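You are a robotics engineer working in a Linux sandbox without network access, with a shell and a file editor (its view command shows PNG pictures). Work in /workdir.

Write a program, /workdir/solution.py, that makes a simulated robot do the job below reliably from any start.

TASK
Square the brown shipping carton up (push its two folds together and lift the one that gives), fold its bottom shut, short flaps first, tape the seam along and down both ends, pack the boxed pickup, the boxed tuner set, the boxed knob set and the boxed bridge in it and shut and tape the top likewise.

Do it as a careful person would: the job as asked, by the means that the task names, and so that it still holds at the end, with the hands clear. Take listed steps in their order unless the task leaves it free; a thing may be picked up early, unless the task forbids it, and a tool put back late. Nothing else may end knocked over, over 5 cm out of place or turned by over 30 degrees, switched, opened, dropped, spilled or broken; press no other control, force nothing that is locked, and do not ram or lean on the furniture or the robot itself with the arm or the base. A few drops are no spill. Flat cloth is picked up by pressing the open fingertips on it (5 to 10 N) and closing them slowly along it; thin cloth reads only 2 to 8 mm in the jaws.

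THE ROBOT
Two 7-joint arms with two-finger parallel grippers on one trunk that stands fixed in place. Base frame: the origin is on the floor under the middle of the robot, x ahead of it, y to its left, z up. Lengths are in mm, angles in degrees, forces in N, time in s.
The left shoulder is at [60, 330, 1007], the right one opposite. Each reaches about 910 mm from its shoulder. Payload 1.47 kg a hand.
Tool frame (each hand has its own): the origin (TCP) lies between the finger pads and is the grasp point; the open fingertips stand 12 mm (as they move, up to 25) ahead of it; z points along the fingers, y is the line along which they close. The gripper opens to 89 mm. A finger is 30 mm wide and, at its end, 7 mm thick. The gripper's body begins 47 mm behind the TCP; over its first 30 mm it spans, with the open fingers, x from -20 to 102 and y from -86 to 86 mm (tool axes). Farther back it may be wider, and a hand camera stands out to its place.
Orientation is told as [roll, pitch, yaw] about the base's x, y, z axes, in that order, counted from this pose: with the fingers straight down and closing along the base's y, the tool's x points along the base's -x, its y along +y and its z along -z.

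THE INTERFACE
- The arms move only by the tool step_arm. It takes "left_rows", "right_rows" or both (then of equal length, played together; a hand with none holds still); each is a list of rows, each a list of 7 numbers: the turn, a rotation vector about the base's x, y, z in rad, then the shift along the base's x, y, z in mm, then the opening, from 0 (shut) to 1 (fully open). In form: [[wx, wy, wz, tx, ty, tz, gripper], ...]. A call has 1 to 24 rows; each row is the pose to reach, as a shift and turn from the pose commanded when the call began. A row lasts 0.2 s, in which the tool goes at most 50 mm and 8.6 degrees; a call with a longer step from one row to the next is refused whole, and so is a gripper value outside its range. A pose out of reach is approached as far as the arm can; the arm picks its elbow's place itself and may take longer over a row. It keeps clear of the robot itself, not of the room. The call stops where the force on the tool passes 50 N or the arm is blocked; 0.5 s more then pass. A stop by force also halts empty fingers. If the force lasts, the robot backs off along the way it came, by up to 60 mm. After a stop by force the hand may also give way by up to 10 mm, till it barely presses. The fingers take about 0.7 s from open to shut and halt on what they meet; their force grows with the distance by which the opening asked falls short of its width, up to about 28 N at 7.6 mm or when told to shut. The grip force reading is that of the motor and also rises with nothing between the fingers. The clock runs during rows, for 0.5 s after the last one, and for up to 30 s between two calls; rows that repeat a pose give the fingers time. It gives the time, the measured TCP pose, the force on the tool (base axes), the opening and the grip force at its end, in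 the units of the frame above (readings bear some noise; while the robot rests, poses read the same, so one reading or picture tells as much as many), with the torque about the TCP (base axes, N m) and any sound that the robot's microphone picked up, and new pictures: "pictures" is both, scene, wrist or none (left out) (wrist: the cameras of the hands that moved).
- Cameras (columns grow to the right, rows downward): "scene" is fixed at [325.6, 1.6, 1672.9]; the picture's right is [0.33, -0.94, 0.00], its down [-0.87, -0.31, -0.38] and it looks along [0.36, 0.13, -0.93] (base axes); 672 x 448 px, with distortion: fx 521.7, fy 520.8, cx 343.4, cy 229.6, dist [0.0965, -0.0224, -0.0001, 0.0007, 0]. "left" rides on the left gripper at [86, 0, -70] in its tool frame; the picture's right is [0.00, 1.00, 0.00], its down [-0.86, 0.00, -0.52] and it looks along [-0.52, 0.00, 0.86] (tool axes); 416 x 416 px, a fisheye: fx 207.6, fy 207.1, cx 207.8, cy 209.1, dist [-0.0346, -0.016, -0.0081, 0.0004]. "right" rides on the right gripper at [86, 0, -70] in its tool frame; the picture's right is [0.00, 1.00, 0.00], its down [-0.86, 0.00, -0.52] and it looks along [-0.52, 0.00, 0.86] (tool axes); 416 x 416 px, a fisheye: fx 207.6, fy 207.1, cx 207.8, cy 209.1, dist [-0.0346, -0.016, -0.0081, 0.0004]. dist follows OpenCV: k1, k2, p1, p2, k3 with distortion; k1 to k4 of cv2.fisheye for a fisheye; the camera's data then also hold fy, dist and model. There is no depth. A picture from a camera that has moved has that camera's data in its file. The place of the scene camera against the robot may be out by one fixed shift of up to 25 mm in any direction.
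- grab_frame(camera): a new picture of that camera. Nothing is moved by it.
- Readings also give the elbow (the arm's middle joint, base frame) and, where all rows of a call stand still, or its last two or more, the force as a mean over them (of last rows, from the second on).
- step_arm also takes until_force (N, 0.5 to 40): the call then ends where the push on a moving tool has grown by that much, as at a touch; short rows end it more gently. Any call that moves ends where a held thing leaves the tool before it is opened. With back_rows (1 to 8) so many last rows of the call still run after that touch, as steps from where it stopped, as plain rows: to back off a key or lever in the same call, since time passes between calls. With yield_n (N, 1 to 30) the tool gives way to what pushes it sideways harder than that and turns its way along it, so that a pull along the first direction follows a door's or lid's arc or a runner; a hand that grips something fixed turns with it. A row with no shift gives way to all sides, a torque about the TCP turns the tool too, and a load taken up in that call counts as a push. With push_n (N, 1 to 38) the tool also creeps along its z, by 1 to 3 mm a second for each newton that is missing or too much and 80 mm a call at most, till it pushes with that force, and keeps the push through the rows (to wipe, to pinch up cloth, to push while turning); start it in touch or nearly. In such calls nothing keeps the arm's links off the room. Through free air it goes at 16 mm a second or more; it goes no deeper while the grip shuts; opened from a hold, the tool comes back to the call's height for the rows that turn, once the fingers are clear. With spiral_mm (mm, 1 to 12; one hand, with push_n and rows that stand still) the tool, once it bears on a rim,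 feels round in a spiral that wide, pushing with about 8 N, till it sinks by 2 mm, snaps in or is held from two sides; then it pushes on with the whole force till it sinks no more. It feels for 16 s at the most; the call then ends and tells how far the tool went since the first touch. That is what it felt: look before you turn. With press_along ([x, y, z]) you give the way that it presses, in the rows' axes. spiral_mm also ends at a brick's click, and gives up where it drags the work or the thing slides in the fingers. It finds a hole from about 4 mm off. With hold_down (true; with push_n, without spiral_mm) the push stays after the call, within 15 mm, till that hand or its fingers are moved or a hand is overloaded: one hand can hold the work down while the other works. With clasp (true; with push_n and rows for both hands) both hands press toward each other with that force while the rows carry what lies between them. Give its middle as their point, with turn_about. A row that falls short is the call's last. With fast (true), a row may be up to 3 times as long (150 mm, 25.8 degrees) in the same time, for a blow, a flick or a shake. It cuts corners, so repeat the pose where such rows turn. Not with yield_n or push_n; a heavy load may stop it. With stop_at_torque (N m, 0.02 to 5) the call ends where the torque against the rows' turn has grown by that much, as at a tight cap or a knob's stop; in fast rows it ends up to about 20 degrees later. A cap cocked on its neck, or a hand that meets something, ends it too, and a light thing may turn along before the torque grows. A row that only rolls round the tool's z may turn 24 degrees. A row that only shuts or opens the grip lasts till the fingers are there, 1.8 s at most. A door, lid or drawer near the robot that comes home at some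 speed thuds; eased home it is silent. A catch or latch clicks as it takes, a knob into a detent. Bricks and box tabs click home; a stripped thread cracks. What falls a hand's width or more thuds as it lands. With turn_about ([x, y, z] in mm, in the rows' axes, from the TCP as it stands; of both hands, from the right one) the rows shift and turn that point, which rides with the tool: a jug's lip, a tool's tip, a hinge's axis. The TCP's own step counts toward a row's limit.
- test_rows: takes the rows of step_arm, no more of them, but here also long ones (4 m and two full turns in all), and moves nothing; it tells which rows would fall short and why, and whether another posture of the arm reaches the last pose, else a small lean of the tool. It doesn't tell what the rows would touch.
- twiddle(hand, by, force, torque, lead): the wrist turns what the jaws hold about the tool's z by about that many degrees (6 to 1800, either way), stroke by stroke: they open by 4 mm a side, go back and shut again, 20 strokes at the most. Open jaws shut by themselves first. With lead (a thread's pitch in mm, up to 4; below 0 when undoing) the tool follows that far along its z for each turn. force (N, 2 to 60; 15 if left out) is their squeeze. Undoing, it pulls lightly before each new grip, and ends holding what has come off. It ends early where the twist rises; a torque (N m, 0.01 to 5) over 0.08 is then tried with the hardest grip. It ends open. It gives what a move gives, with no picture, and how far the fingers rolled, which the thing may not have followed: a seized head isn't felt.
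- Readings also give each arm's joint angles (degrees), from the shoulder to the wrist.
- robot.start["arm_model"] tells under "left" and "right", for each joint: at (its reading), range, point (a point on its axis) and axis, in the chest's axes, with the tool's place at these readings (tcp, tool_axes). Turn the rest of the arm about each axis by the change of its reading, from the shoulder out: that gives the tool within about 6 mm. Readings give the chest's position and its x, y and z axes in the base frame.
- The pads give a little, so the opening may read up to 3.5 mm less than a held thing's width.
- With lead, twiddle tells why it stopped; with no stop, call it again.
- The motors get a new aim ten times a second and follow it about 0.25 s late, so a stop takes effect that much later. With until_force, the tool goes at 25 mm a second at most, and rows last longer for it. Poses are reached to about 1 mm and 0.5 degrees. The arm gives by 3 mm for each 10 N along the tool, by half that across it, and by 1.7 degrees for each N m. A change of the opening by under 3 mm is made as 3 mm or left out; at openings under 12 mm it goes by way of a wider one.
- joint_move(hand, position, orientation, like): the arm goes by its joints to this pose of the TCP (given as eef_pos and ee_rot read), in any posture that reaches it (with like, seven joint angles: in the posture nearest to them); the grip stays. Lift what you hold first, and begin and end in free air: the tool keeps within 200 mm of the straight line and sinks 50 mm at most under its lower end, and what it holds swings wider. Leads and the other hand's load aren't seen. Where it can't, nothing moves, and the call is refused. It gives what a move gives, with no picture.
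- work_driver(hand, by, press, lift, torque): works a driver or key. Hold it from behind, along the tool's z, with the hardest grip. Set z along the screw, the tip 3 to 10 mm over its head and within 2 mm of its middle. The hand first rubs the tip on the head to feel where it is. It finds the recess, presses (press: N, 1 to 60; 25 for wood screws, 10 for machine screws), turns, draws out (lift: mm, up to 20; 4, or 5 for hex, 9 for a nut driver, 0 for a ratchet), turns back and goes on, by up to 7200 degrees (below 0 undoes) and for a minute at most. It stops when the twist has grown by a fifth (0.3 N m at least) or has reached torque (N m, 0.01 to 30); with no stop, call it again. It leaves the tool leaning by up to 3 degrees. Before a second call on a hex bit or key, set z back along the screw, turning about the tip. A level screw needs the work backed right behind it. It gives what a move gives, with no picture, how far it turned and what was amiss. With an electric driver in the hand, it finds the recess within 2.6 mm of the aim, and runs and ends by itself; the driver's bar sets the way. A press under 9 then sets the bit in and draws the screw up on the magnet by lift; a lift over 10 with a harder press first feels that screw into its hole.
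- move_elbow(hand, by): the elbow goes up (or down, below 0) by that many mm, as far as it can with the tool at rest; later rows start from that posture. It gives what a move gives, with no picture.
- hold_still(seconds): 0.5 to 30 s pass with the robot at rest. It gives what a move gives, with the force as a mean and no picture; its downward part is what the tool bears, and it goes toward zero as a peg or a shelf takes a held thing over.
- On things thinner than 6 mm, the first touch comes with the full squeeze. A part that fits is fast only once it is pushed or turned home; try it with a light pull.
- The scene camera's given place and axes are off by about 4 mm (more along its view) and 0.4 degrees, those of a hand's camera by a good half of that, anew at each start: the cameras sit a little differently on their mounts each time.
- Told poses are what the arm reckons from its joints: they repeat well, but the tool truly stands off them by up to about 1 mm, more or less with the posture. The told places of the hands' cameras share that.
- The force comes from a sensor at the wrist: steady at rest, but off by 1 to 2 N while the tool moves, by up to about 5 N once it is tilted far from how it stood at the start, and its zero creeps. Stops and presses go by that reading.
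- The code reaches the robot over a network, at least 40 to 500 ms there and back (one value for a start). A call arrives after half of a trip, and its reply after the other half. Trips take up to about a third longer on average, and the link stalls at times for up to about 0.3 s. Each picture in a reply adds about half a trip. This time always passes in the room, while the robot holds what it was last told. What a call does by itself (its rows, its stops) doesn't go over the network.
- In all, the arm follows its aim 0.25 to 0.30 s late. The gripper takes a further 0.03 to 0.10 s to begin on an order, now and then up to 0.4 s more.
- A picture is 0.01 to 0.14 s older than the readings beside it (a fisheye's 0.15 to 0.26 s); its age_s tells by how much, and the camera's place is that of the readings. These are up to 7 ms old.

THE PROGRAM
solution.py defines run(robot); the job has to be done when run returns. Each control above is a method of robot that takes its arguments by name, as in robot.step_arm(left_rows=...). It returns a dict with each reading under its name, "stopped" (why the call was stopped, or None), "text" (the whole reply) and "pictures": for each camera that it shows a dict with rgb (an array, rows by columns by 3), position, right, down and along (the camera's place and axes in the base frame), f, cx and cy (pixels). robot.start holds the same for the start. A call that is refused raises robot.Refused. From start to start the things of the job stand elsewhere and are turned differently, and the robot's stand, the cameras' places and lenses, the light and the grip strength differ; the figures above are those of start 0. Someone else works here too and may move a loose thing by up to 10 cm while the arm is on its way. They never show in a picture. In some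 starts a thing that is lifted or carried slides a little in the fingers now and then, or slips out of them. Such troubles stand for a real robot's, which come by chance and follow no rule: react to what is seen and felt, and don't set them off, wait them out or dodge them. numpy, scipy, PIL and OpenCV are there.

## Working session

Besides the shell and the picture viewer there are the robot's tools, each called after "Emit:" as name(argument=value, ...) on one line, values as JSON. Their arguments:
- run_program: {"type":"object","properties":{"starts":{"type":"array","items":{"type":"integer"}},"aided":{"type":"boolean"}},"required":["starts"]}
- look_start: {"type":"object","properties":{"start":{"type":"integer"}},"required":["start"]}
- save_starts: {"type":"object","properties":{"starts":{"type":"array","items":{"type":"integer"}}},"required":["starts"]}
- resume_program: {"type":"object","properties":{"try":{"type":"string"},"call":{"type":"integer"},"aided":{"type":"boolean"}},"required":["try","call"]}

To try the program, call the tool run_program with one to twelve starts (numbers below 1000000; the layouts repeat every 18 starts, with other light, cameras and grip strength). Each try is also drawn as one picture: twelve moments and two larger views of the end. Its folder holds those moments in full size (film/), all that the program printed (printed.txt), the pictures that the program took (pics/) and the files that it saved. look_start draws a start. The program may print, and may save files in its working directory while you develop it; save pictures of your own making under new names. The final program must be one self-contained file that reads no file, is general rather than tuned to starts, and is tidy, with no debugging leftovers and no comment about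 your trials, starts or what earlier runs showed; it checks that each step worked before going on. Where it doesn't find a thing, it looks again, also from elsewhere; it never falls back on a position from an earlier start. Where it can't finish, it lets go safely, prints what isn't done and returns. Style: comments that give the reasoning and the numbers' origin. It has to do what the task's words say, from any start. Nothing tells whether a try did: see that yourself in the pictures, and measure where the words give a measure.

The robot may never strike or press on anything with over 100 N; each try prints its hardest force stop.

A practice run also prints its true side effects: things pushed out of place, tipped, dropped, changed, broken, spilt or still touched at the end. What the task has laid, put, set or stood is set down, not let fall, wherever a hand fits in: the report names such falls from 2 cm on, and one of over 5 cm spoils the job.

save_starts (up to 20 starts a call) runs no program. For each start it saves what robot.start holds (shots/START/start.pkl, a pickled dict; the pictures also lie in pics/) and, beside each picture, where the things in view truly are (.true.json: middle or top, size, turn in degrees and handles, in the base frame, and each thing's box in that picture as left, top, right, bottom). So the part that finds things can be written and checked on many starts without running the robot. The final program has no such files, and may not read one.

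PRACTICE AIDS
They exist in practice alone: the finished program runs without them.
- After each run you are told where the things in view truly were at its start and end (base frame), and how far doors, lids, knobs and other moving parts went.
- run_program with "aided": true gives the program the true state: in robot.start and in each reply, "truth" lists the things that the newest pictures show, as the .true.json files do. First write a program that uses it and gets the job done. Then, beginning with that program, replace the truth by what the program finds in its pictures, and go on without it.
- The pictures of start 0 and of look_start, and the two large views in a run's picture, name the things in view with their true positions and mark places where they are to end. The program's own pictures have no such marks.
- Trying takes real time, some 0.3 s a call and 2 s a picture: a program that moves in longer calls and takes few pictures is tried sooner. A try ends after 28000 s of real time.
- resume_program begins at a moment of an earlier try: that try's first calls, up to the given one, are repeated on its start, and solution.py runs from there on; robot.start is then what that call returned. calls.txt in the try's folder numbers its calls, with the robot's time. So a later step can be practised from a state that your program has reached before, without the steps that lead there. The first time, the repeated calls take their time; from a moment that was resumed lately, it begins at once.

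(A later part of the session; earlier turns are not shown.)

```bash
cd /workdir && cat src/p4_run.py
```

```text
# ------------------------------------------------------------------ the job

# Places (x, y of the left hand, lean ahead) from which the two cameras together see the whole bench,
# and the foot of each wall of a standing carton.
VIEWPOINTS = (520, 200, 0), (600, 150, 25), (560, 420, 25), (430, 300, 0), (320, 200, 0), (680, 200, 15)


def viewpoint(x, y, lean, offset=0):
    return lambda side: Pose(np.array([x, y * side, 1060.0]) + offset, turn(Y, -lean) @ leaning(side * Y), 1.0)


def end_view(carton, end, hand):
    """A pose from which a camera sees the tape on an end wall."""
    out = HANDS[hand] * carton.u
    if end > 0:
        return within_reach(hand, Pose(carton.at(125, 0, LID + 60) + 70 * out, leaning(out + carton.e), 1.0))
    return Pose(carton.at(-195, 0, LID + 65), turn(carton.u, -25) @ leaning(out + 0.1 * carton.e), 1.0)


class Job:
    """The steps in their order. Each is checked by sight, and tried again if it has not worked."""

    def __init__(self, robot):
        self.arms = Arms(robot)
        self.eyes = Eyes(robot, self.arms)
        self.gun = Gun(self.arms, self.eyes)
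        self.bench, self.unseen = None, []
        self.surveys = 0                                # how many have been made
        self.flat = self.site = self.carton = None      # where the carton lies, where it is to stand, where it stands
        self.flaps, self.views = OPEN, []               # the last look at the standing carton
        self.levels = {1: FLOOR, -1: FLOOR}             # the top of the stack at each end
        self.grasp = self.seat = None                   # where the box in work was taken, and where it was left
        self.strips = 0                                 # strips laid on this seam without trouble
        self.retrying = False                           # whether the step in work has been tried before

    def steps(self):
        """(what, how, check) of each step."""
        def shutting(end):
            return [('fold the short %s flaps' % end, self.fold_short, partial(self.creased, ('far', 'near'), 36)),
                    ('fold the long %s flaps' % end, self.fold_long, partial(self.creased, ('left', 'right'), 28)),
                    ('tape the %s' % end, self.tape, self.taped),
                    ('put the gun back', self.restore_gun, self.gun_at_home)]

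        return [('square the carton up', self.square, self.stands), *shutting('bottom'),
                ('turn the carton over', self.turn_over, self.upright),
                *(('pack the ' + name, partial(self.pack, name), partial(self.packed, name)) for name in BOXES),
                *shutting('top')]

    def achieve(self, what, how, check):
        def attempt(action):
            try:
                return action()
            except Trouble as trouble:
                print('Trying to %s: %s.' % (what, trouble))
                self.let_go()
                self.survey()
                return False

        for tries in range(8):
            self.retrying = tries > 0
            attempt(how)
            if attempt(check):
                return
        raise Trouble('eight tries to %s failed' % what)

    def let_go(self):
        """Set down whatever is held, and take both hands up."""
        arms = self.arms
        for _ in range(3):
            try:
                if arms.clasping:
                    arms.clasping = False
                    lowest = min(hand_outline(pose)[:, 2].min() for pose in arms.aim.values())
                    arms.move(mm=5, until=5, **{h: shifted(pose, min(0, TABLE + 3 - lowest) * Z) for h, pose in arms.aim.items()})
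                    apart = 25 * unit((arms.aim['left'].p - arms.aim['right'].p) * (1, 1, 0))
                    arms.move(mm=6, **{h: shifted(arms.aim[h], side * apart) for h, side in HANDS.items()})
                if arms.holding['right'] == 'gun':
                    self.gun.put_back() if self.gun.seat else self.gun.release()
                for hand in HANDS:
                    if arms.holding[hand]:
                        return_box(arms, hand, self.grasp)
                # A hand draws back along its fingers, unless it bears on the carton and would drag that along.
                arms.move(mm=8, **{h: shifted(pose, 25 * (Z if arms.force(h)[2] > 6 else -pose.R[:, 2]))
                                   for h, pose in arms.aim.items() if pose.p[2] < 1000})
                self.rise()
                return
            except Trouble as trouble:
                print('Letting go: %s.' % trouble)

    # Looking

    def rise(self):
        height = (self.carton.c[2] if self.carton else ON_FLAPS) + LONG_RISE + LONG_FLAP + 40
        self.arms.move(**{h: over(h, pose, height) for h, pose in self.arms.aim.items() if pose.p[2] < height - 1})

    def travel(self, pose):
        """Both hands go up over the flaps, and on to `pose(side)`."""
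        def go():
            self.rise()
            arms.move(**{h: arms.swing(h, pose(side)) for h, side in HANDS.items()})

        arms = self.arms
        try:
            go()
            wound = [hand for hand in HANDS if arms.folded_over(hand)]
        except FellShort:       # a joint is at its limit
            wound = HANDS
        if wound:
            self.unwind(wound)
            go()
        for hand in HANDS:
            arms.reset_posture(hand)

    def unwind(self, hands):
        """Only a move by joints gets to a quite different posture. It swings wide, so it is made out at the side."""
        for hand in hands:
            pose, aside = self.arms.aim[hand], viewpoint(400, 450, 0, 90 * Z)(HANDS[hand])
            with contextlib.suppress(FellShort):
                self.arms.move(**{hand: [pose._replace(p=np.array([*aside.p[:2], z])) for z in (max(pose.p[2], TABLE + 130), aside.p[2])]})
            self.arms.joint_move(hand, aside)

    def wake(self):
        first = viewpoint(*VIEWPOINTS[0])
        for hand, side in HANDS.items():
            self.arms.joint_move(hand, first(side))
        self.arms.both(first)
        for hand in HANDS:
            self.eyes.calibrate(hand)
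        self.survey()
        while self.unseen and self.surveys < 4:
            self.survey()
        self.need(*self.unseen)
        self.gun.home = self.bench.gun

    def survey(self):
        """Find all that lies on the bench, from one viewpoint after another as long as something is missing."""
        views, standing = [], []
        if self.carton:     # it is masked, since packed boxes don't count, but only down to the table
            standing = [np.maximum(self.carton.corners(HALF_LONG, HALF_WIDE, LONG_RISE + LONG_FLAP), (-np.inf, -np.inf, TABLE))]
        self.unseen = ['gun', *(self.bench.boxes if self.bench else BOXES), *(() if self.carton else ['carton'])]
        # Glare and misreadings stay as long as the cameras do, so each survey looks from other places.
        offset = turn(Z, 110 * self.surveys) @ X * 45 * bool(self.surveys)
        self.surveys += 1
        for point in VIEWPOINTS:
            self.travel(viewpoint(*point, offset))
            views += self.eyes.views(standing)
            self.bench = self.bench or find_bench(views)
            if self.bench:
                # Glare in one view spoils its blend with the others, so the newest two are also tried alone.
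                # A doubtful match counts only once all the views are in.
                for some, least in ((views[-2:], 0.65), (views, 0.6 if point is VIEWPOINTS[-1] else 0.65)):
                    self.unseen = [name for name in self.unseen if not self.spot(name, some, self.bench.area, least)]
                self.unseen += self.bench.mistaken(self.unseen)
            if not self.unseen:
                break

    def spot(self, name, views, area, least=0.65):
        """Look for a thing in an area, and note and tell where it is seen. `least` is the score asked of a box."""
        bench = self.bench
        if name == 'carton':
            seen = find_flat(views, area, self.flat)
            self.flat = seen or self.flat
        elif name == 'gun':
            seen = find_gun(views, area, bench.gun)
            bench.gun = seen or bench.gun
        else:
            # The dark floor beyond the table's edges would pass for the black box. Along the right one lies the gun.
            area = np.maximum(area[0], np.add(bench.area[0], (25, 70))), area[1]
            seen = find_box(views, area, name, bench.gun, bench.boxes[name], bool(self.grasp), least)
            bench.boxes[name] = seen or bench.boxes[name]
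        return seen

    def need(self, *names):
        missing = [name for name in names if name in self.unseen]
        if missing:
            raise Unseen('not to be seen: ' + ', '.join(missing))

    def approach(self, name, last, radius, **stops):
        """Go down to a thing, looking at each stop, since someone may move it. Tells just where it is."""
        for poses in zip(*stops.values()):
            self.arms.move(**dict(zip(stops, poses)))
            # From close up the hand's shade dulls the edges, but a match counts only at the thing's last place.
            seen = self.spot(name, [self.eyes.view(hand) for hand in stops], around(last, radius), 0.5)
            if not seen or seen.off(last) > 12:
                raise Trouble('the %s is no longer where it was' % name)
        return seen

    def look(self, *states):
        """Look at the standing carton from both sides, or else from above; its flaps may be in these states."""
        last = self.carton
        for pose in (lambda side: Pose(last.at(0, 100 * side, 215), leaning(side * last.u, 25), 1.0),
                     viewpoint(*VIEWPOINTS[0])):
            self.travel(pose)
            if self.see(self.eyes.views(), *states):
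                return
        raise Unseen('the carton is not to be seen as it should stand')

    def see(self, views, *states):
        found = find_carton(views, self.carton, states)
        if found:
            (self.carton, self.flaps), self.views = found, views
        return bool(found)

    def bends(self, names):
        return [flap_angle(self.views, self.carton, self.flaps, name) for name in names]

    # The carton

    def square(self):
        arms = self.arms
        if self.carton:     # only the check was cut short
            return
        for _ in range(5):
            self.need('carton')
            self.site = None
            mirror = 1 if self.flat.e[0] > 0 else -1
            flat = Place(*self.flat.c, wrap(self.flat.yaw, 180))
            site = self.bench.taping_place(ON_FLAPS)
            goal = self.bench.squaring_place(flat, mirror, site)
            stop = on_top if goal.off(flat) > 1 else beside_fold
            seen = self.approach('carton', self.flat, 300, **{h: [on_top(flat, side, 85)] for h, side in HANDS.items()})
            flat = Place(*seen.c, wrap(seen.yaw, 180))
            arms.both(lambda side: [stop(flat, side, 85), stop(flat, side, 22)])
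            if stop is beside_fold:
                self.site = site
                square_up(arms, flat, mirror, site)
                return
            slide_flat(arms, flat, goal)
            self.survey()
        raise Trouble('it does not slide to where the fingers have room')

    def stands(self):
        if not self.site:
            return False
        self.carton = self.site
        try:
            self.look(OPEN)
        except Unseen:
            self.carton = None
            raise
        return True

    def fold_short(self):
        if self.carton.c[2] < ON_FLAPS - 1:
            self.site = self.bench.taping_place(UPRIGHT, self.carton)
            self.shift(self.site)
        self.look(OPEN, HALF_FOLDED)
        # Over a stack, a flap can go past flat only until its edge comes down on the box.
        deepest = {end: min(125, 94 + math.degrees(math.asin(min(1, (CEILING - level) / SHORT_FLAP))))
                   for end, level in self.levels.items()}
        fold_short_flaps(self.arms, self.carton, deepest)

    def fold_long(self):
        self.strips = 0
        fold_long_flaps(self.arms, self.carton, self.bends(('left', 'right')) if self.retrying else (0, 0))

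    def creased(self, names, least):
        self.look(OPEN, HALF_FOLDED, FOLDED)
        return min(self.bends(names)) > least

    def turn_over(self):
        self.look(SHUT)
        turn_over(self.arms, self.carton, self.site)
        self.carton = self.site.raised(UPRIGHT)

    def upright(self):
        if self.carton.c[2] > UPRIGHT + 1:
            return False
        self.look(OPEN)
        return True

    def shift(self, goal):
        if goal is not self.carton:
            self.look(self.flaps)
            slide_carton(self.arms, self.carton, goal)
            self.carton = goal
            self.look(self.flaps)

    # The tape

    def ready_gun(self):
        """A gun that has fallen is first laid as the hand needs it."""
        for _ in range(3):
            self.need('gun')
            if self.bench.gun_is_ready(self.carton):
                return
            arms, way = self.arms, self.bench.way_to_gun(self.carton)
            if not way:
                break
            grasp, goal = way
            self.rise()
            self.park('left')
            arms.move(right=arms.swing('right', over('right', grasp, max(CARRY_HEIGHT, arms.aim['right'].p[2]))))
            arms.reset_posture('right')
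            arms.move(mm=25, right=[shifted(grasp, -k * grasp.R[:, 2]) for k in (90, 50)])
            self.gun.relay(grasp, self.bench.gun, goal)
            self.survey()
        raise Trouble('the gun lies where the hand cannot take it')

    def fetch_gun(self):
        arms, place = self.arms, self.bench.gun
        above = Pose(place.at(30, 0, 150), leaning(place.e), 0.55)
        arms.move(right=[Pose(above.p + 100 * Z, leaning(place.e - place.u), 0.55), above])
        arms.reset_posture('right')
        place = self.approach('gun', place, 240, right=[above, shifted(gun_grasp(place), 65 * Z)])
        arms.move(right=shifted(gun_grasp(place), 50 * Z))
        self.gun.take(place)

    def return_gun(self):
        self.gun.put_back()
        if not self.spot('gun', [self.eyes.view('right')], around(self.gun.home, 240)):
            raise Trouble('the gun is not where it was laid')

    def gun_at_home(self):
        gun, home = self.bench.gun, self.gun.home
        return 'gun' not in self.unseen and max(norm(gun.at(*corner) - home.at(*corner)) for corner in ((-100, 0), (100, 80))) < 30

    def restore_gun(self):
        if not self.gun_at_home():
            self.ready_gun()
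            self.fetch_gun()
            self.return_gun()

    def tape(self):
        self.ready_gun()
        self.look(FOLDED, SHUT)
        if self.carton.off(self.site) > 20:     # folding alone moves it by under 10 mm
            self.shift(self.site)
        before = self.carton
        hold_shut(self.arms, before)
        # A finger that catches a flap's edge shoves the carton aside. Two looks differ by up to 5 mm.
        if not self.see(self.eyes.views(), SHUT) or abs((self.carton.c - before.c) @ before.u) > 9:
            raise Trouble('the flaps are not shut under the hand')
        self.fetch_gun()
        self.gun.tape(self.carton)
        self.strips += 1
        self.return_gun()

    def taped(self):
        self.look(FOLDED, SHUT)
        carton = self.carton
        if self.flaps is not SHUT or not tape_shows(self.views, carton.at(-100, 0, LID), carton.at(100, 0, LID), carton.u):
            return False
        hands = min((dict(zip((1, -1), order)) for order in itertools.permutations(HANDS)),
                    key=lambda hands: sum(strain(hand, end_view(carton, end, hand)) for end, hand in hands.items()))
        self.arms.move(**{hand: self.arms.swing(hand, end_view(carton, end, hand)) for end, hand in hands.items()})
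        ends = [tape_shows([self.eyes.view(hand)], *(carton.at(end * HALF_LONG, 0, LID - down) for down in (6, 38)), carton.u)
                for end, hand in hands.items()]
        # In the walls' shade the tape can be too faint to see. Two strips laid by feel will do then.
        return all(ends) or self.strips > 1

    # The boxes

    def park(self, hand):
        pose = parking_pose(self.carton, hand)
        if norm(pose.p - self.arms.aim[hand].p) > 30:
            self.arms.move(**{hand: self.arms.swing(hand, pose)})

    def fetch(self, name):
        """Grasp a box and lift it, after making room for the hand if need be. Tells which hand has it."""
        arms, bench = self.arms, self.bench
        for _ in range(10):
            self.need(name)
            box, way = bench.boxes[name], bench.way_to(name, self.carton)
            if not way:
                goal = bench.packing_place(name, self.carton)
                if not goal:
                    break
                self.shift(goal)
                continue
            hand, pose, pulled = way
            self.park(OTHER[hand])
            arms.lift_elbows()
            arms.move(**{hand: arms.swing(hand, over(hand, pose))})
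            seen = self.approach(name, box, 130, **{hand: [over(hand, pose, TABLE + 150), shifted(pose, 33 * Z)]})
            if seen.size[1] != box.size[1]:     # from afar it seemed to lie on another face
                self.rise()
                continue
            pose = moved_with(pose, box, seen)
            arms.move(**{hand: shifted(pose, 28 * Z)})
            if not pulled:
                self.grasp = pose
                grasp_box(arms, hand, seen, pose)
                return hand
            slide_box(arms, hand, pose, pulled)
            if not self.spot(name, [self.eyes.view(hand)], around(seen, 290)):
                self.survey()
        raise Trouble('no hand gets at it')

    def stow(self, hand, box):
        """Set a held box on its own stack or, if something is in the way there, wherever the flaps will shut over it."""
        arms, own = self.arms, BOXES[box.name][1]
        for end, lenient in ((own, False), (own, True), (-own, True)):
            level = self.levels[end]
            arms.move(**{hand: arms.swing(hand, over(hand, stack_pose(self.carton, box.size, end, level, 14)))})
            held = arms.pose(hand)
            load = held.p + np.array(list(itertools.product((-HAND_BACK, 45), (-28, 28), (8, 50)))) @ held.R.T
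            if not self.see(self.eyes.views([load]), OPEN):
                raise Unseen('the carton is not to be seen')
            level = set_box(arms, hand, box, self.carton, end, level, CEILING - 4 - level - box.size[2] if lenient else 14)
            if level:
                return end, level
        raise Trouble('something in the carton is in its way')

    def pack(self, name):
        hand = self.fetch(name)
        try:
            self.seat = (hand, *self.stow(hand, self.bench.boxes[name]))
        except Dropped as drop:
            self.survey()
            if name in self.unseen and self.carton.gap(drop.where[None], HALF_LONG, HALF_WIDE) < 30:
                self.seat = hand, BOXES[name][1], self.levels[BOXES[name][1]]
            raise

    def packed(self, name):
        """The box shows where it was set, or it was last over the carton and is nowhere on the bench."""
        if not self.seat:
            return False
        (hand, end, level), box, self.seat = self.seat, self.bench.boxes[name], None
        views = self.eyes.views()
        self.see(views, OPEN)
        pose = stack_pose(self.carton, box.size, end, level, 2)
        x, y, _ = pose.p + (box.size[0] / 2 - HAND_BACK) * pose.R[:, 0]
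        guesses = (box.at_place(Place(x, y, level + box.size[2] / 2, bearing(pose.R[:, 0]) + half)) for half in (0, 180))
        if best_of((fit_box([views[hand == 'right']], guess, 15, 15) for guess in guesses), 0.62):
            self.levels[end] = level + box.size[2]
        else:
            self.survey()
            if name not in self.unseen:
                return False
            print('The %s is not to be made out in the carton, but it was last over it and is nowhere else.' % name)
        self.grasp = None
        del self.bench.boxes[name]
        return True


def run(robot):
    job = Job(robot)
    to_do = job.steps()
    try:
        job.wake()
        while to_do:
            job.achieve(*to_do[0])
            del to_do[0]
    except Trouble as trouble:
        print('Stopped: %s. Not done: %s.' % (trouble, '; '.join(step[0] for step in to_do)))
    job.let_go()
```

```bash
cd /workdir && sed -n 140,178p runs/097_start576/calls.txt | cut -c1-220; sed -n 1,260p src/p3_steps.py
```

```text
140 271.1 s step_arm
141 271.3 s grab_frame
142 271.6 s grab_frame
143 275.5 s step_arm
144 277.8 s step_arm
145 280.5 s step_arm
146 284.5 s step_arm
147 286.1 s step_arm
148 287.9 s step_arm
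149 291.4 s step_arm
150 293.8 s step_arm
151 300.1 s step_arm
152 301.7 s step_arm
153 303.4 s step_arm
154 305.8 s step_arm
155 307.0 s step_arm
156 309.0 s step_arm
157 309.2 s grab_frame
158 309.6 s grab_frame
159 312.6 s step_arm
160 312.9 s grab_frame
161 313.2 s grab_frame
162 316.0 s step_arm
163 316.2 s grab_frame
164 316.6 s grab_frame
165 322.2 s step_arm
166 322.5 s grab_frame
167 322.8 s grab_frame
168 327.6 s step_arm
169 329.3 s joint_move
170 329.6 s grab_frame
171 329.9 s grab_frame
172 334.0 s step_arm
173 334.2 s grab_frame
174 334.6 s grab_frame
175 337.6 s step_arm
176 337.9 s grab_frame
177 338.2 s grab_frame
178 340.3 s step_arm


# ------------------------------------------------------------------ the carton

def press(arms, hand, normal, force, free, stiffness, limit=12):
    """Go on against a surface until it pushes back with about `force`.

    `free` is the force read in free air. Tells how far the hand had to go.
    """
    gone = 0.0
    for _ in range(3 + limit // 4):
        missing = force - (arms.force(hand) - free) @ normal
        if abs(missing) < 0.25 * force:
            return gone
        step = float(np.clip(missing / stiffness, -4, 4))
        gone += step
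        if abs(gone) > limit:
            break
        arms.move(**{hand: shifted(arms.aim[hand], -step * normal)})
    raise Trouble('the %s hand does not feel the surface where it was seen' % hand)


def on_top(flat, side, height):
    return tips(flat.at(0, 110 * side, height), leaning(side * flat.u), 0.7)


def beside_fold(flat, side, height):
    return tips(flat.at(0, (FLAT_WIDE + 8) * side, height), leaning(side * flat.u), 0.7, -PAD)


def slide_flat(arms, flat, goal):
    """Press on the flat carton's walls and take it along: pads grip twice as well as the table."""
    # Along the line in which they close, the fingers give and creep by about 10 mm.
    goal = Place(*(goal.c + np.clip((goal.c - flat.c) @ flat.e, -10, 10) * flat.e), goal.yaw)
    free = {h: arms.force(h) for h in HANDS}
    arms.both(lambda s: on_top(flat, s, 2 * BOARD), mm=6)
    for h in HANDS:
        press(arms, h, Z, 7, free[h], 3)
    height = {side: arms.aim[h].p[2] - tip_length(0.7) - TABLE for h, side in HANDS.items()}
    arms.both(lambda s: [on_top(flat.towards(goal, k / 4), s, height[s]) for k in range(1, 5)], mm=10, degrees=2)
    arms.both(lambda s: on_top(goal, s, 60), mm=15)


def clasp(place, pitch, half):
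    """Fingertips on both long walls, `half` from the middle, the hands pitched about u."""
    def pose(side):
        # Leaning out by 35 degrees clears the flaps. Pitched back, a hand also has to lean out
        # further than its shoulder lies, or it comes in line with its forearm and the wrist locks.
        out = side * place.u
        reach = from_shoulder('left' if side > 0 else 'right', place.c)
        most = np.clip(bearing((reach @ place.e, -reach @ out)) + 2, 35, 58)
        R = leaning(out, np.interp(pitch, [-25, 0], [most, 35]), up=cos(pitch) * Z + sin(pitch) * place.e)
        return tips(place.c + half * out, R, 0.7, edge=-PAD)
    return pose


SQUEEZE = HALF_WIDE - 5     # the arms' give makes 5 mm about 10 N, ten times the carton's weight
TURN_HEIGHT = TABLE + 175   # the flaps' corners swing 165 round the middle of the walls


def pitches(back_at, ahead_at):
    """(strain, pitch back, pitch ahead) for a quarter turn between two places.

    Pitched back too far, a hand comes in line with its forearm; pitched ahead
    too far, it is out of reach.
    """
    def cost(back):
        return sum(strain(hand, clasp(place, pitch, SQUEEZE)(side)) for hand, side in HANDS.items()
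                   for place, pitch in ((back_at, back), (ahead_at, back + 90))) + 0.01 * abs(back + 25)
    return min((cost(back), back, back + 90) for back in range(-50, -4, 5))


def lying_place(flat, mirror):
    """Where squaring up leaves the carton, on a short wall."""
    return Place(*flat.at(0, 25 * mirror, HALF_LONG), flat.yaw)


def quarter_turn(arms, start, goal, first, last):
    """Clasp the carton at `start`, lift it, pitch it and set it down at `goal`."""
    def through(steps, **speed):
        arms.both(lambda s: [clasp(*step)(s) for step in steps], **speed)

    arms.lift_elbows()
    through([(start, first, SQUEEZE)], mm=4)
    arms.clasping = True
    carried = [(start.towards(goal, k / 15).raised(TURN_HEIGHT + 30 * sin(12 * k)), first + (last - first) * k / 15,
                SQUEEZE) for k in range(16)]
    through(carried + [(goal.raised(goal.c[2] + 12), last, SQUEEZE)], mm=20)
    down = goal.raised(goal.c[2] - 3)
    through([(down, last, SQUEEZE)], mm=4)
    arms.clasping = False
    through([(down, last, HALF_WIDE + 6), (down, last, HALF_WIDE + 25)], mm=7)


def square_up(arms, flat, mirror, goal):
    """Open the flat carton to a tube and stand it at `goal`, bottom up.

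    `mirror` is 1 where the short panel on top lies to the left, else -1.
    The carton is a four-bar linkage. Pushed together, both folds rise round the
    crease beneath. Its creases keep only about 0.6 of a bend, so they are bent
    on to 135 degrees before the tube is rolled on to a short wall.
    """
    u = mirror * flat.u

    def folds(opened, tilt, squeeze, sink, long_lean, short_lean, shift):
        crease = flat.c + (shift - 30) * u + 3 * Z
        give = 3 * min(1, opened / 60) - squeeze
        long = crease + 210 * (cos(tilt) * u + sin(tilt) * Z) + give * u
        short = crease + 150 * (sin(opened - tilt) * Z - cos(opened - tilt) * u) - give * u
        long[2] = max(long[2] - sink / 3, TABLE + 2)
        short[2] = max(short[2] - sink, TABLE + 2 + 2 * PAD * sin(short_lean))
        return {mirror: tips(long, leaning(u, long_lean), 0.7, -PAD),
                -mirror: tips(short, leaning(-u, short_lean), 0.7, -PAD)}

    def through(stages, **speed):
        arms.both(lambda s: [folds(*stage)[s] for stage in stages], **speed)

    def span():
        return norm(arms.pose('left').p - arms.pose('right').p)

    def push():
        return (arms.force('left') - arms.force('right')) @ flat.u / 2

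    arms.lift_elbows()
    if arms.both(lambda s: beside_fold(flat, s, 2), mm=5, until=6):
        raise Trouble('a finger came down on something beside the folds')
    # Lying flat, the linkage is near its dead point. It starts to give, slowly, at about 30 N
    # once the folds are free to rise. If it only comes up as a plank, it is laid down and
    # taken afresh: pushed harder in the air, it would snap open and hit the table.
    arms.clasping = True
    for force in (35, 39, 41):
        squeeze = 17
        for _ in range(5):
            through([(0, 0, squeeze, 0, 0, 0, 0)], mm=5)
            if push() > force - 1.5:
                break
            squeeze += min(4, (force + 1 - push()) / 2)     # a millimetre a side adds about 2 N
        flat_span = span()
        through([(opened, opened * 5 / 12, squeeze, 0, 0, 0, 0) for opened in (3, 6, 6, 6, 6, 6, 8, 10, 12, 12, 12, 15, 18)])
        if push() < 10:                     # this far open, it still pushes back with over 20 N
            arms.clasping = False
            raise Trouble('the folds slipped out of the fingers')
        if span() < flat_span - 2.2:        # half of what 18 degrees make
            break
        through([(0, 0, give, 0, 0, 0, 0) for give in (10, -6)], mm=6)
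    else:
        raise Trouble('the folds did not give')
    through([(24, 10, squeeze - 4, 0, 0, 0, 0)] * 4)
    through([(30, 12.5, 10, 3, 0, 0, 0), (36, 15, 5, 6, 0, 0, 0),
             (42, 18, 3, 7, 0, 0, 0), (60, 26, 2, 8, 4, 4, 15), (75, 33, 2, 9, 8, 8, 30), (90, 41, 2, 10, 12, 12, 50),
             (105, 50, 2, 10, 12, 12, 70), (120, 59, 2, 10, 12, 12, 90), (135, 68, 2, 10, 12, 12, 110),
             (137, 69, 2, 10, 12, 12, 110)], mm=20, degrees=4)
    through([(135, 76, 2, 10, 12, 22, 120), (126, 82, 2, 10, 12, 28, 125), (116, 87, 2, 10, 12, 32, 130)],
            mm=20, degrees=4)
    through([(108, 89, 2, 10, 12, 32, 130), (100, 90, 2, 10, 12, 32, 130), (95, 90, 2, 10, 12, 32, 130)],
            mm=20, degrees=4)
    # The upper fingers rest in the groove of their corner. Leaning by more than
    # their angle of friction (under 45 degrees), they slide out of it and down the wall.
    through([(95, 90, 2, 10, lean, 32, 130) for lean in (28, 44, 60)], degrees=6)
    through([(95, 90, 2, 55, 60, 32, 130)], mm=4)
    # It would sag the way it came, so the hand on that side stays while the other moves up.
    free = 'right' if mirror == 1 else 'left'
    arms.move(mm=4, **{free: shifted(arms.aim[free], 15 * Z - 25 * u)})
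    arms.lift_elbows()
    lying = lying_place(flat, mirror)
    first, last = pitches(*(lying, goal)[::mirror])[1:][::mirror]
    steps = [(60, 0.2, 82, 100), (40, 0.45, 81, 100), (20, 0.7, 80, 95), (0, 1, 80, 90)]
    arms.both(lambda s: [clasp(lying.raised(lying.c[2] + up), share * first, guard if s == mirror else other)(s)
                         for up, share, guard, other in steps], mm=20, degrees=5)
    quarter_turn(arms, lying, goal, first, last)


def turn_over(arms, carton, goal):
    """Two quarter turns, holding the walls 20 mm from their middle towards the open top.

    That keeps the hands above the gun and the boxes when the carton stands low.
    """
    _, last, first = pitches(goal, carton)
    lying = Place(*goal.at(-30)[:2], TABLE + HALF_LONG, goal.yaw)
    for start, end in ((carton.raised(ON_FLAPS - 20), lying), (lying, goal.raised(UPRIGHT + 20))):
        arms.both(lambda s: [clasp(start.raised(start.c[2] + 70), 20, HALF_WIDE + 40)(s),
                             clasp(start, first, HALF_WIDE + 12)(s)], mm=25)
        quarter_turn(arms, start, end, first, last)
    # Rising while still pitched back, a hand would come in line with its forearm.
    arms.both(clasp(end.raised(end.c[2] + 70), 10, HALF_WIDE + 40), mm=25)


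def slide_carton(arms, carton, goal):
    """Clasp the standing carton and slide it over the table."""
    start, end = (place.raised(carton.c[2] + 20) for place in (carton, goal))
    arms.both(lambda s: [clasp(start.raised(start.c[2] + 150), 0, HALF_WIDE + 40)(s),
                         clasp(start, 0, HALF_WIDE + 12)(s)], mm=25)
    arms.both(clasp(start, 0, SQUEEZE), mm=4)
    arms.both(lambda s: [clasp(start.towards(end, k / 3), 0, SQUEEZE)(s) for k in (1, 2, 3)], mm=12, degrees=3)
    arms.both(lambda s: [clasp(end, 0, HALF_WIDE + off)(s) for off in (6, 25)], mm=7)


def on_flap(carton, out, hinge, rise_, angle, along):
    """A point on the outside of a flap bent in by `angle`, and the normal there."""
    normal = cos(angle) * out + sin(angle) * Z
    point = carton.c + hinge * out + rise_ * Z + along * (cos(angle) * Z - sin(angle) * out)
    return point + BOARD / 2 * normal, normal


def end_hands(carton):
    """The hand for each end of the carton: the far one goes to the nearer arm."""
    return {1: 'left', -1: 'right'} if carton.c[1] > 0 else {1: 'right', -1: 'left'}


def fold_short_flaps(arms, carton, deepest):
    """Bend in one short flap and then the other, the free hand backing the light carton.

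    They keep about half of a bend, so they go well past flat. The fingers sweep the
    whole arc from upright, which meets a flap from outside however far it is bent.
    """
    hands = end_hands(carton)
    # Both lean back, for reach and to miss each other; the near one as far as its flap lets it.
    backing = {1: leaning(carton.e, -8), -1: leaning(carton.e, -45)}

    def flap(end, angle, along, off=0):
        point, normal = on_flap(carton, end * carton.e, SHORT_HINGE, SHORT_RISE, angle, along)
        R = leaning(carton.e, -15)
        if end < 0:     # 7 degrees towards its own arm is all that the long flaps leave room for
            R = turn(carton.e, -7 * HANDS[hands[end]]) @ leaning(carton.e, np.interp(angle, [80, 125], [-48, -25]))
        return touching(point + off * normal, normal, R, 0.0)

    def wall(end, off, up=0):
        return touching(carton.at(end * (HALF_LONG + off), 0, 30 + up), end * carton.e, backing[end], 0.0)

    def aside(end, pose):
        return shifted(pose, 110 * HANDS[hands[end]] * carton.u)

    def fold(end):
        arms.move(mm=12, **{hands[end]: [flap(end, a, 62) for a in np.linspace(0, 60, 8)]})
        # From here on the push is mostly downward. The way back follows the same arc,
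        # because going straight up would drag the carton along.
        way = [flap(end, a, 62 - (a - 60) / 10) for a in np.linspace(60, deepest[end], 8)]
        arms.move(mm=12, **{hands[end]: way + way[-1:] * 3, hands[-end]: wall(-end, 30)})
        arms.move(mm=20, **{hands[end]: way[::-2] + [flap(end, 40, 62), flap(end, 10, 80, 10)]})

    first = flap(1, 0, 62, 18)
    arms.move(**{hands[1]: [aside(1, flap(1, 0, 115, 20)), shifted(first, 25 * Z), first],
                 hands[-1]: [aside(-1, wall(-1, 50, 130)), wall(-1, 30, 30), wall(-1, 12)]})
    arms.move(mm=6, **{hands[-1]: wall(-1, 1)})
    fold(1)
    arms.move(mm=25, **{hands[1]: [wall(1, 18, 50), wall(1, 12)],
                        hands[-1]: [flap(-1, 0, 40, 35), flap(-1, 0, 62, 15)]})
    arms.move(mm=6, **{hands[1]: wall(1, 2)})
    fold(-1)
    arms.move(**{hands[end]: aside(end, flap(end, 0, 115, 20)) for end in (1, -1)})


def fold_long_flaps(arms, carton, starts):
    """Crease the long flaps one after the other while the short ones are held down."""
    def edge(side, angle, up):
        point, _ = on_flap(carton, side * carton.u, LONG_HINGE, LONG_RISE, angle, LONG_FLAP)
        return tips(point + up * Z, leaning(side * carton.u, 15 + max(0, angle) * 2 / 3), 0.7, edge=-4)

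    def face(side, angle, along, off=0):
        point, normal = on_flap(carton, side * carton.u, LONG_HINGE, LONG_RISE, angle, along)
```

View /workdir/runs/097_start576/film/08_300s.png

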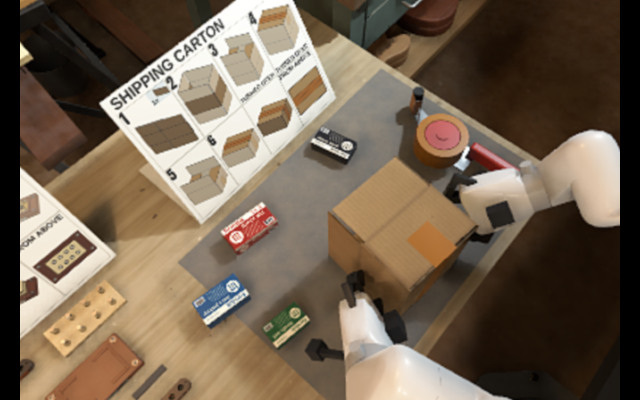

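```bash
cd /workdir && cat src/p9_dev.py; cat mv.sh
```

```text
# ---- dev only: logs against the truth
import json, sys, time as _time
CN = 'brown shipping carton'
_T = {}
def _log(*a): open('dev.txt', 'a').write(' '.join(map(str, a)) + '\n')
def _who():
    f = sys._getframe(2); names = []
    while f:
        if isinstance(f.f_locals.get('self'), Job) and f.f_code.co_name not in ('attempt', 'achieve', '<genexpr>', '<listcomp>', '<setcomp>'): names.append(f.f_code.co_name)
        f = f.f_back
    return '.'.join(names[::-1])
def _picture(self, hand):
    o = self.robot.grab_frame(camera=hand); self.arms.now = {**self.arms.now, **o}; c = o['pictures'][hand]
    tr = o.get('truth') or []
    if isinstance(tr, dict): tr = tr.get('things', [])
    for t in tr: _T[t['name']] = t
    open('views.jsonl', 'a').write(json.dumps(dict(tag=_who(), cam=hand, position=list(map(float, c['position'])), truth=tr,
        now={k: v for k, v in self.arms.now.items() if k.startswith(('left_', 'right_', 'time'))})) + '\n')
    _T['time'] = self.arms.now['time']
    return c
Eyes.picture = _picture
def _err(a, b, period=360):
    d = (a.c - b.c) @ b.R; return '%+.1f %+.1f %+.1f' % (d[0], d[1], wrap(a.yaw - b.yaw, period))
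def _angles():
    return ' '.join(f"{n[22:].replace(' flap','').replace('bottom','B').replace('top','T').replace(' wall','W').replace(' ','')}={t['now']:.0f}"
                    for n, t in sorted(_T.items()) if n.startswith(CN) and 'now' in t and abs(t['now']) >= 1.5 and 'back wall' not in n and 'right wall' not in n)
def _true(kind, r, a):
    T = _T
    if kind == 'find_flat':
        t = T[CN + ' back wall']; v = -unit(t['axis']); c = np.array(t['centre']) + 75 * np.cross(Z, v); t = Place(c[0], c[1], 740, bearing(v))
    if kind == 'find_gun':
        t = T['red tape gun']; t = Place(*(np.array(t['centre']) + turn(Z, t['yaw']) @ (-42, -17, 0))[:2], 769, t['yaw'])
    if kind == 'find_box':
        t = T['boxed ' + a[2]]; t = Place(*t['centre'], t['yaw'])
    if kind == 'find_carton':
        q = T[CN]; yaw = wrap(q['yaw'], 180); P = Place(0, 0, 0, yaw); ins = np.array(T[CN + ' inside']['top']); rc = np.array(q['centre'])
        c = rc + 76.5 * np.sign((ins - rc) @ P.u) * P.u; t = Place(c[0], c[1], rc[2], yaw)
        return (f"err {_err(r[0], t)}" if r else f'true {t}') + f" z{rc[2]:.0f} tilt{q['tilt']} {_angles()}"
    return f'err {_err(r, t)}' if r else f'true {t}'
_best = best_of; _scores = []
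def best_of(fits, least):
    fits = list(fits); _scores[:] = sorted((round(float(s), 2) for _, s in fits), reverse=True)[:3]
    if sys._getframe(1).f_code.co_name == 'packed':
        b = max(fits, key=lambda f: f[1])[0]; t = _T.get('boxed ' + b.name)
        _log('   packed', b.name, _scores, t and (_err(b, Place(*t['centre'], t['yaw']), 180), t['centre'][2], t['tilt']))
    return _best(fits, least)
def _wrap(kind):
    f = globals()[kind]
    def g(*a, **k):
        t0 = _time.process_time(); r = f(*a, **k)
        try: tr = _true(kind, r, a)
        except Exception as e: tr = ''
        shown = (r[0], list(r[1].values())[::2]) if kind == 'find_carton' and r else r
        _log(f"{_T.get('time', 0):.0f} {_who()} {kind[5:] if kind[:4] == 'find' else kind}", a[2] if kind == 'find_box' else a[3] if kind == 'flap_angle' else '', shown, _scores if kind[:4] == 'find' else '', tr, 't%.1f' % (_time.process_time() - t0))
        return r
    globals()[kind] = g
for _k in ('find_flat', 'find_gun', 'find_box', 'find_carton', 'flap_angle', 'tape_shows'): _wrap(_k)
_seat = Eyes.gun_seat
def _gun_seat(self, last):
    s = _seat(self, last); tr = ''
    if 'red tape gun' in _T:
        t = _T['red tape gun']; p, R = self.arms.pose('right')[:2]
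        C = R.T @ (np.array(t['centre']) - p); H = R.T @ (np.array(t['handles'][0]) - p)
        d = math.degrees(math.atan2((C - H)[2], (C - H)[0])); Rg = turn(Y, -d); pg = C - Rg @ (42, C[1], 0)
        tr = f'true {pg.round(1)} {d:.1f} y{C[1]:.1f} roller err ' + (str((s.p + s.R @ ROLLER - pg - Rg @ ROLLER).round(1)) if s else '')
    _log(f"{_T['time']:.0f}   seat", s and s.p.round(1), _scores[:1], tr)
    return s
Eyes.gun_seat = _gun_seat
_send = Arms._send
def _logged(self, rows, until):
    try:
        return _send(self, rows, until)
    finally:
        f = sys._getframe(1)
        while f.f_code.co_name in ('move', 'both', 'grip', 'through', '_restore', '<lambda>', 'press'): f = f.f_back
        o = self.now; j = lambda v, n=0: ' '.join(f'{x:.{n}f}' for x in v)
        s = f"{o['time']:.1f} {f.f_code.co_name}:{f.f_lineno}"
        for h in rows[0]: s += f" |{h[0]} {j(o[h + '_eef_pos'])} F {j(o[h + '_ft_force'], 1)} w{o[h + '_grip_width']:.0f}/{o[h + '_grip_force']:.0f} q {j(o[h + '_joint angles'])}"
        open('moves.txt', 'a').write(s + ' ' + str(o.get('heard') or '') + ' ' + (o['stopped'] or '')[:75] + '\n')
Arms._send = _logged
_print = print
def print(*a): _print('[%.0f]' % _T.get('time', 0), *a); _log('!!!', *a)
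_achieve = Job.achieve
def _ach(self, what, how, check):
    _log('==', what, self.arms.now['time'])
    _achieve(self, what, how, check)
Job.achieve = _ach
#!/bin/bash
# mv.sh run t0 t1 [q]
awk -v a=$2 -v b=$3 '$1>=a && $1<=b' /workdir/runs/$1/moves.txt | if [ -z "$4" ]; then sed -E 's/ q [-0-9 ]+/ /g'; else cat; fi | cut -c1-${5:-190}
```

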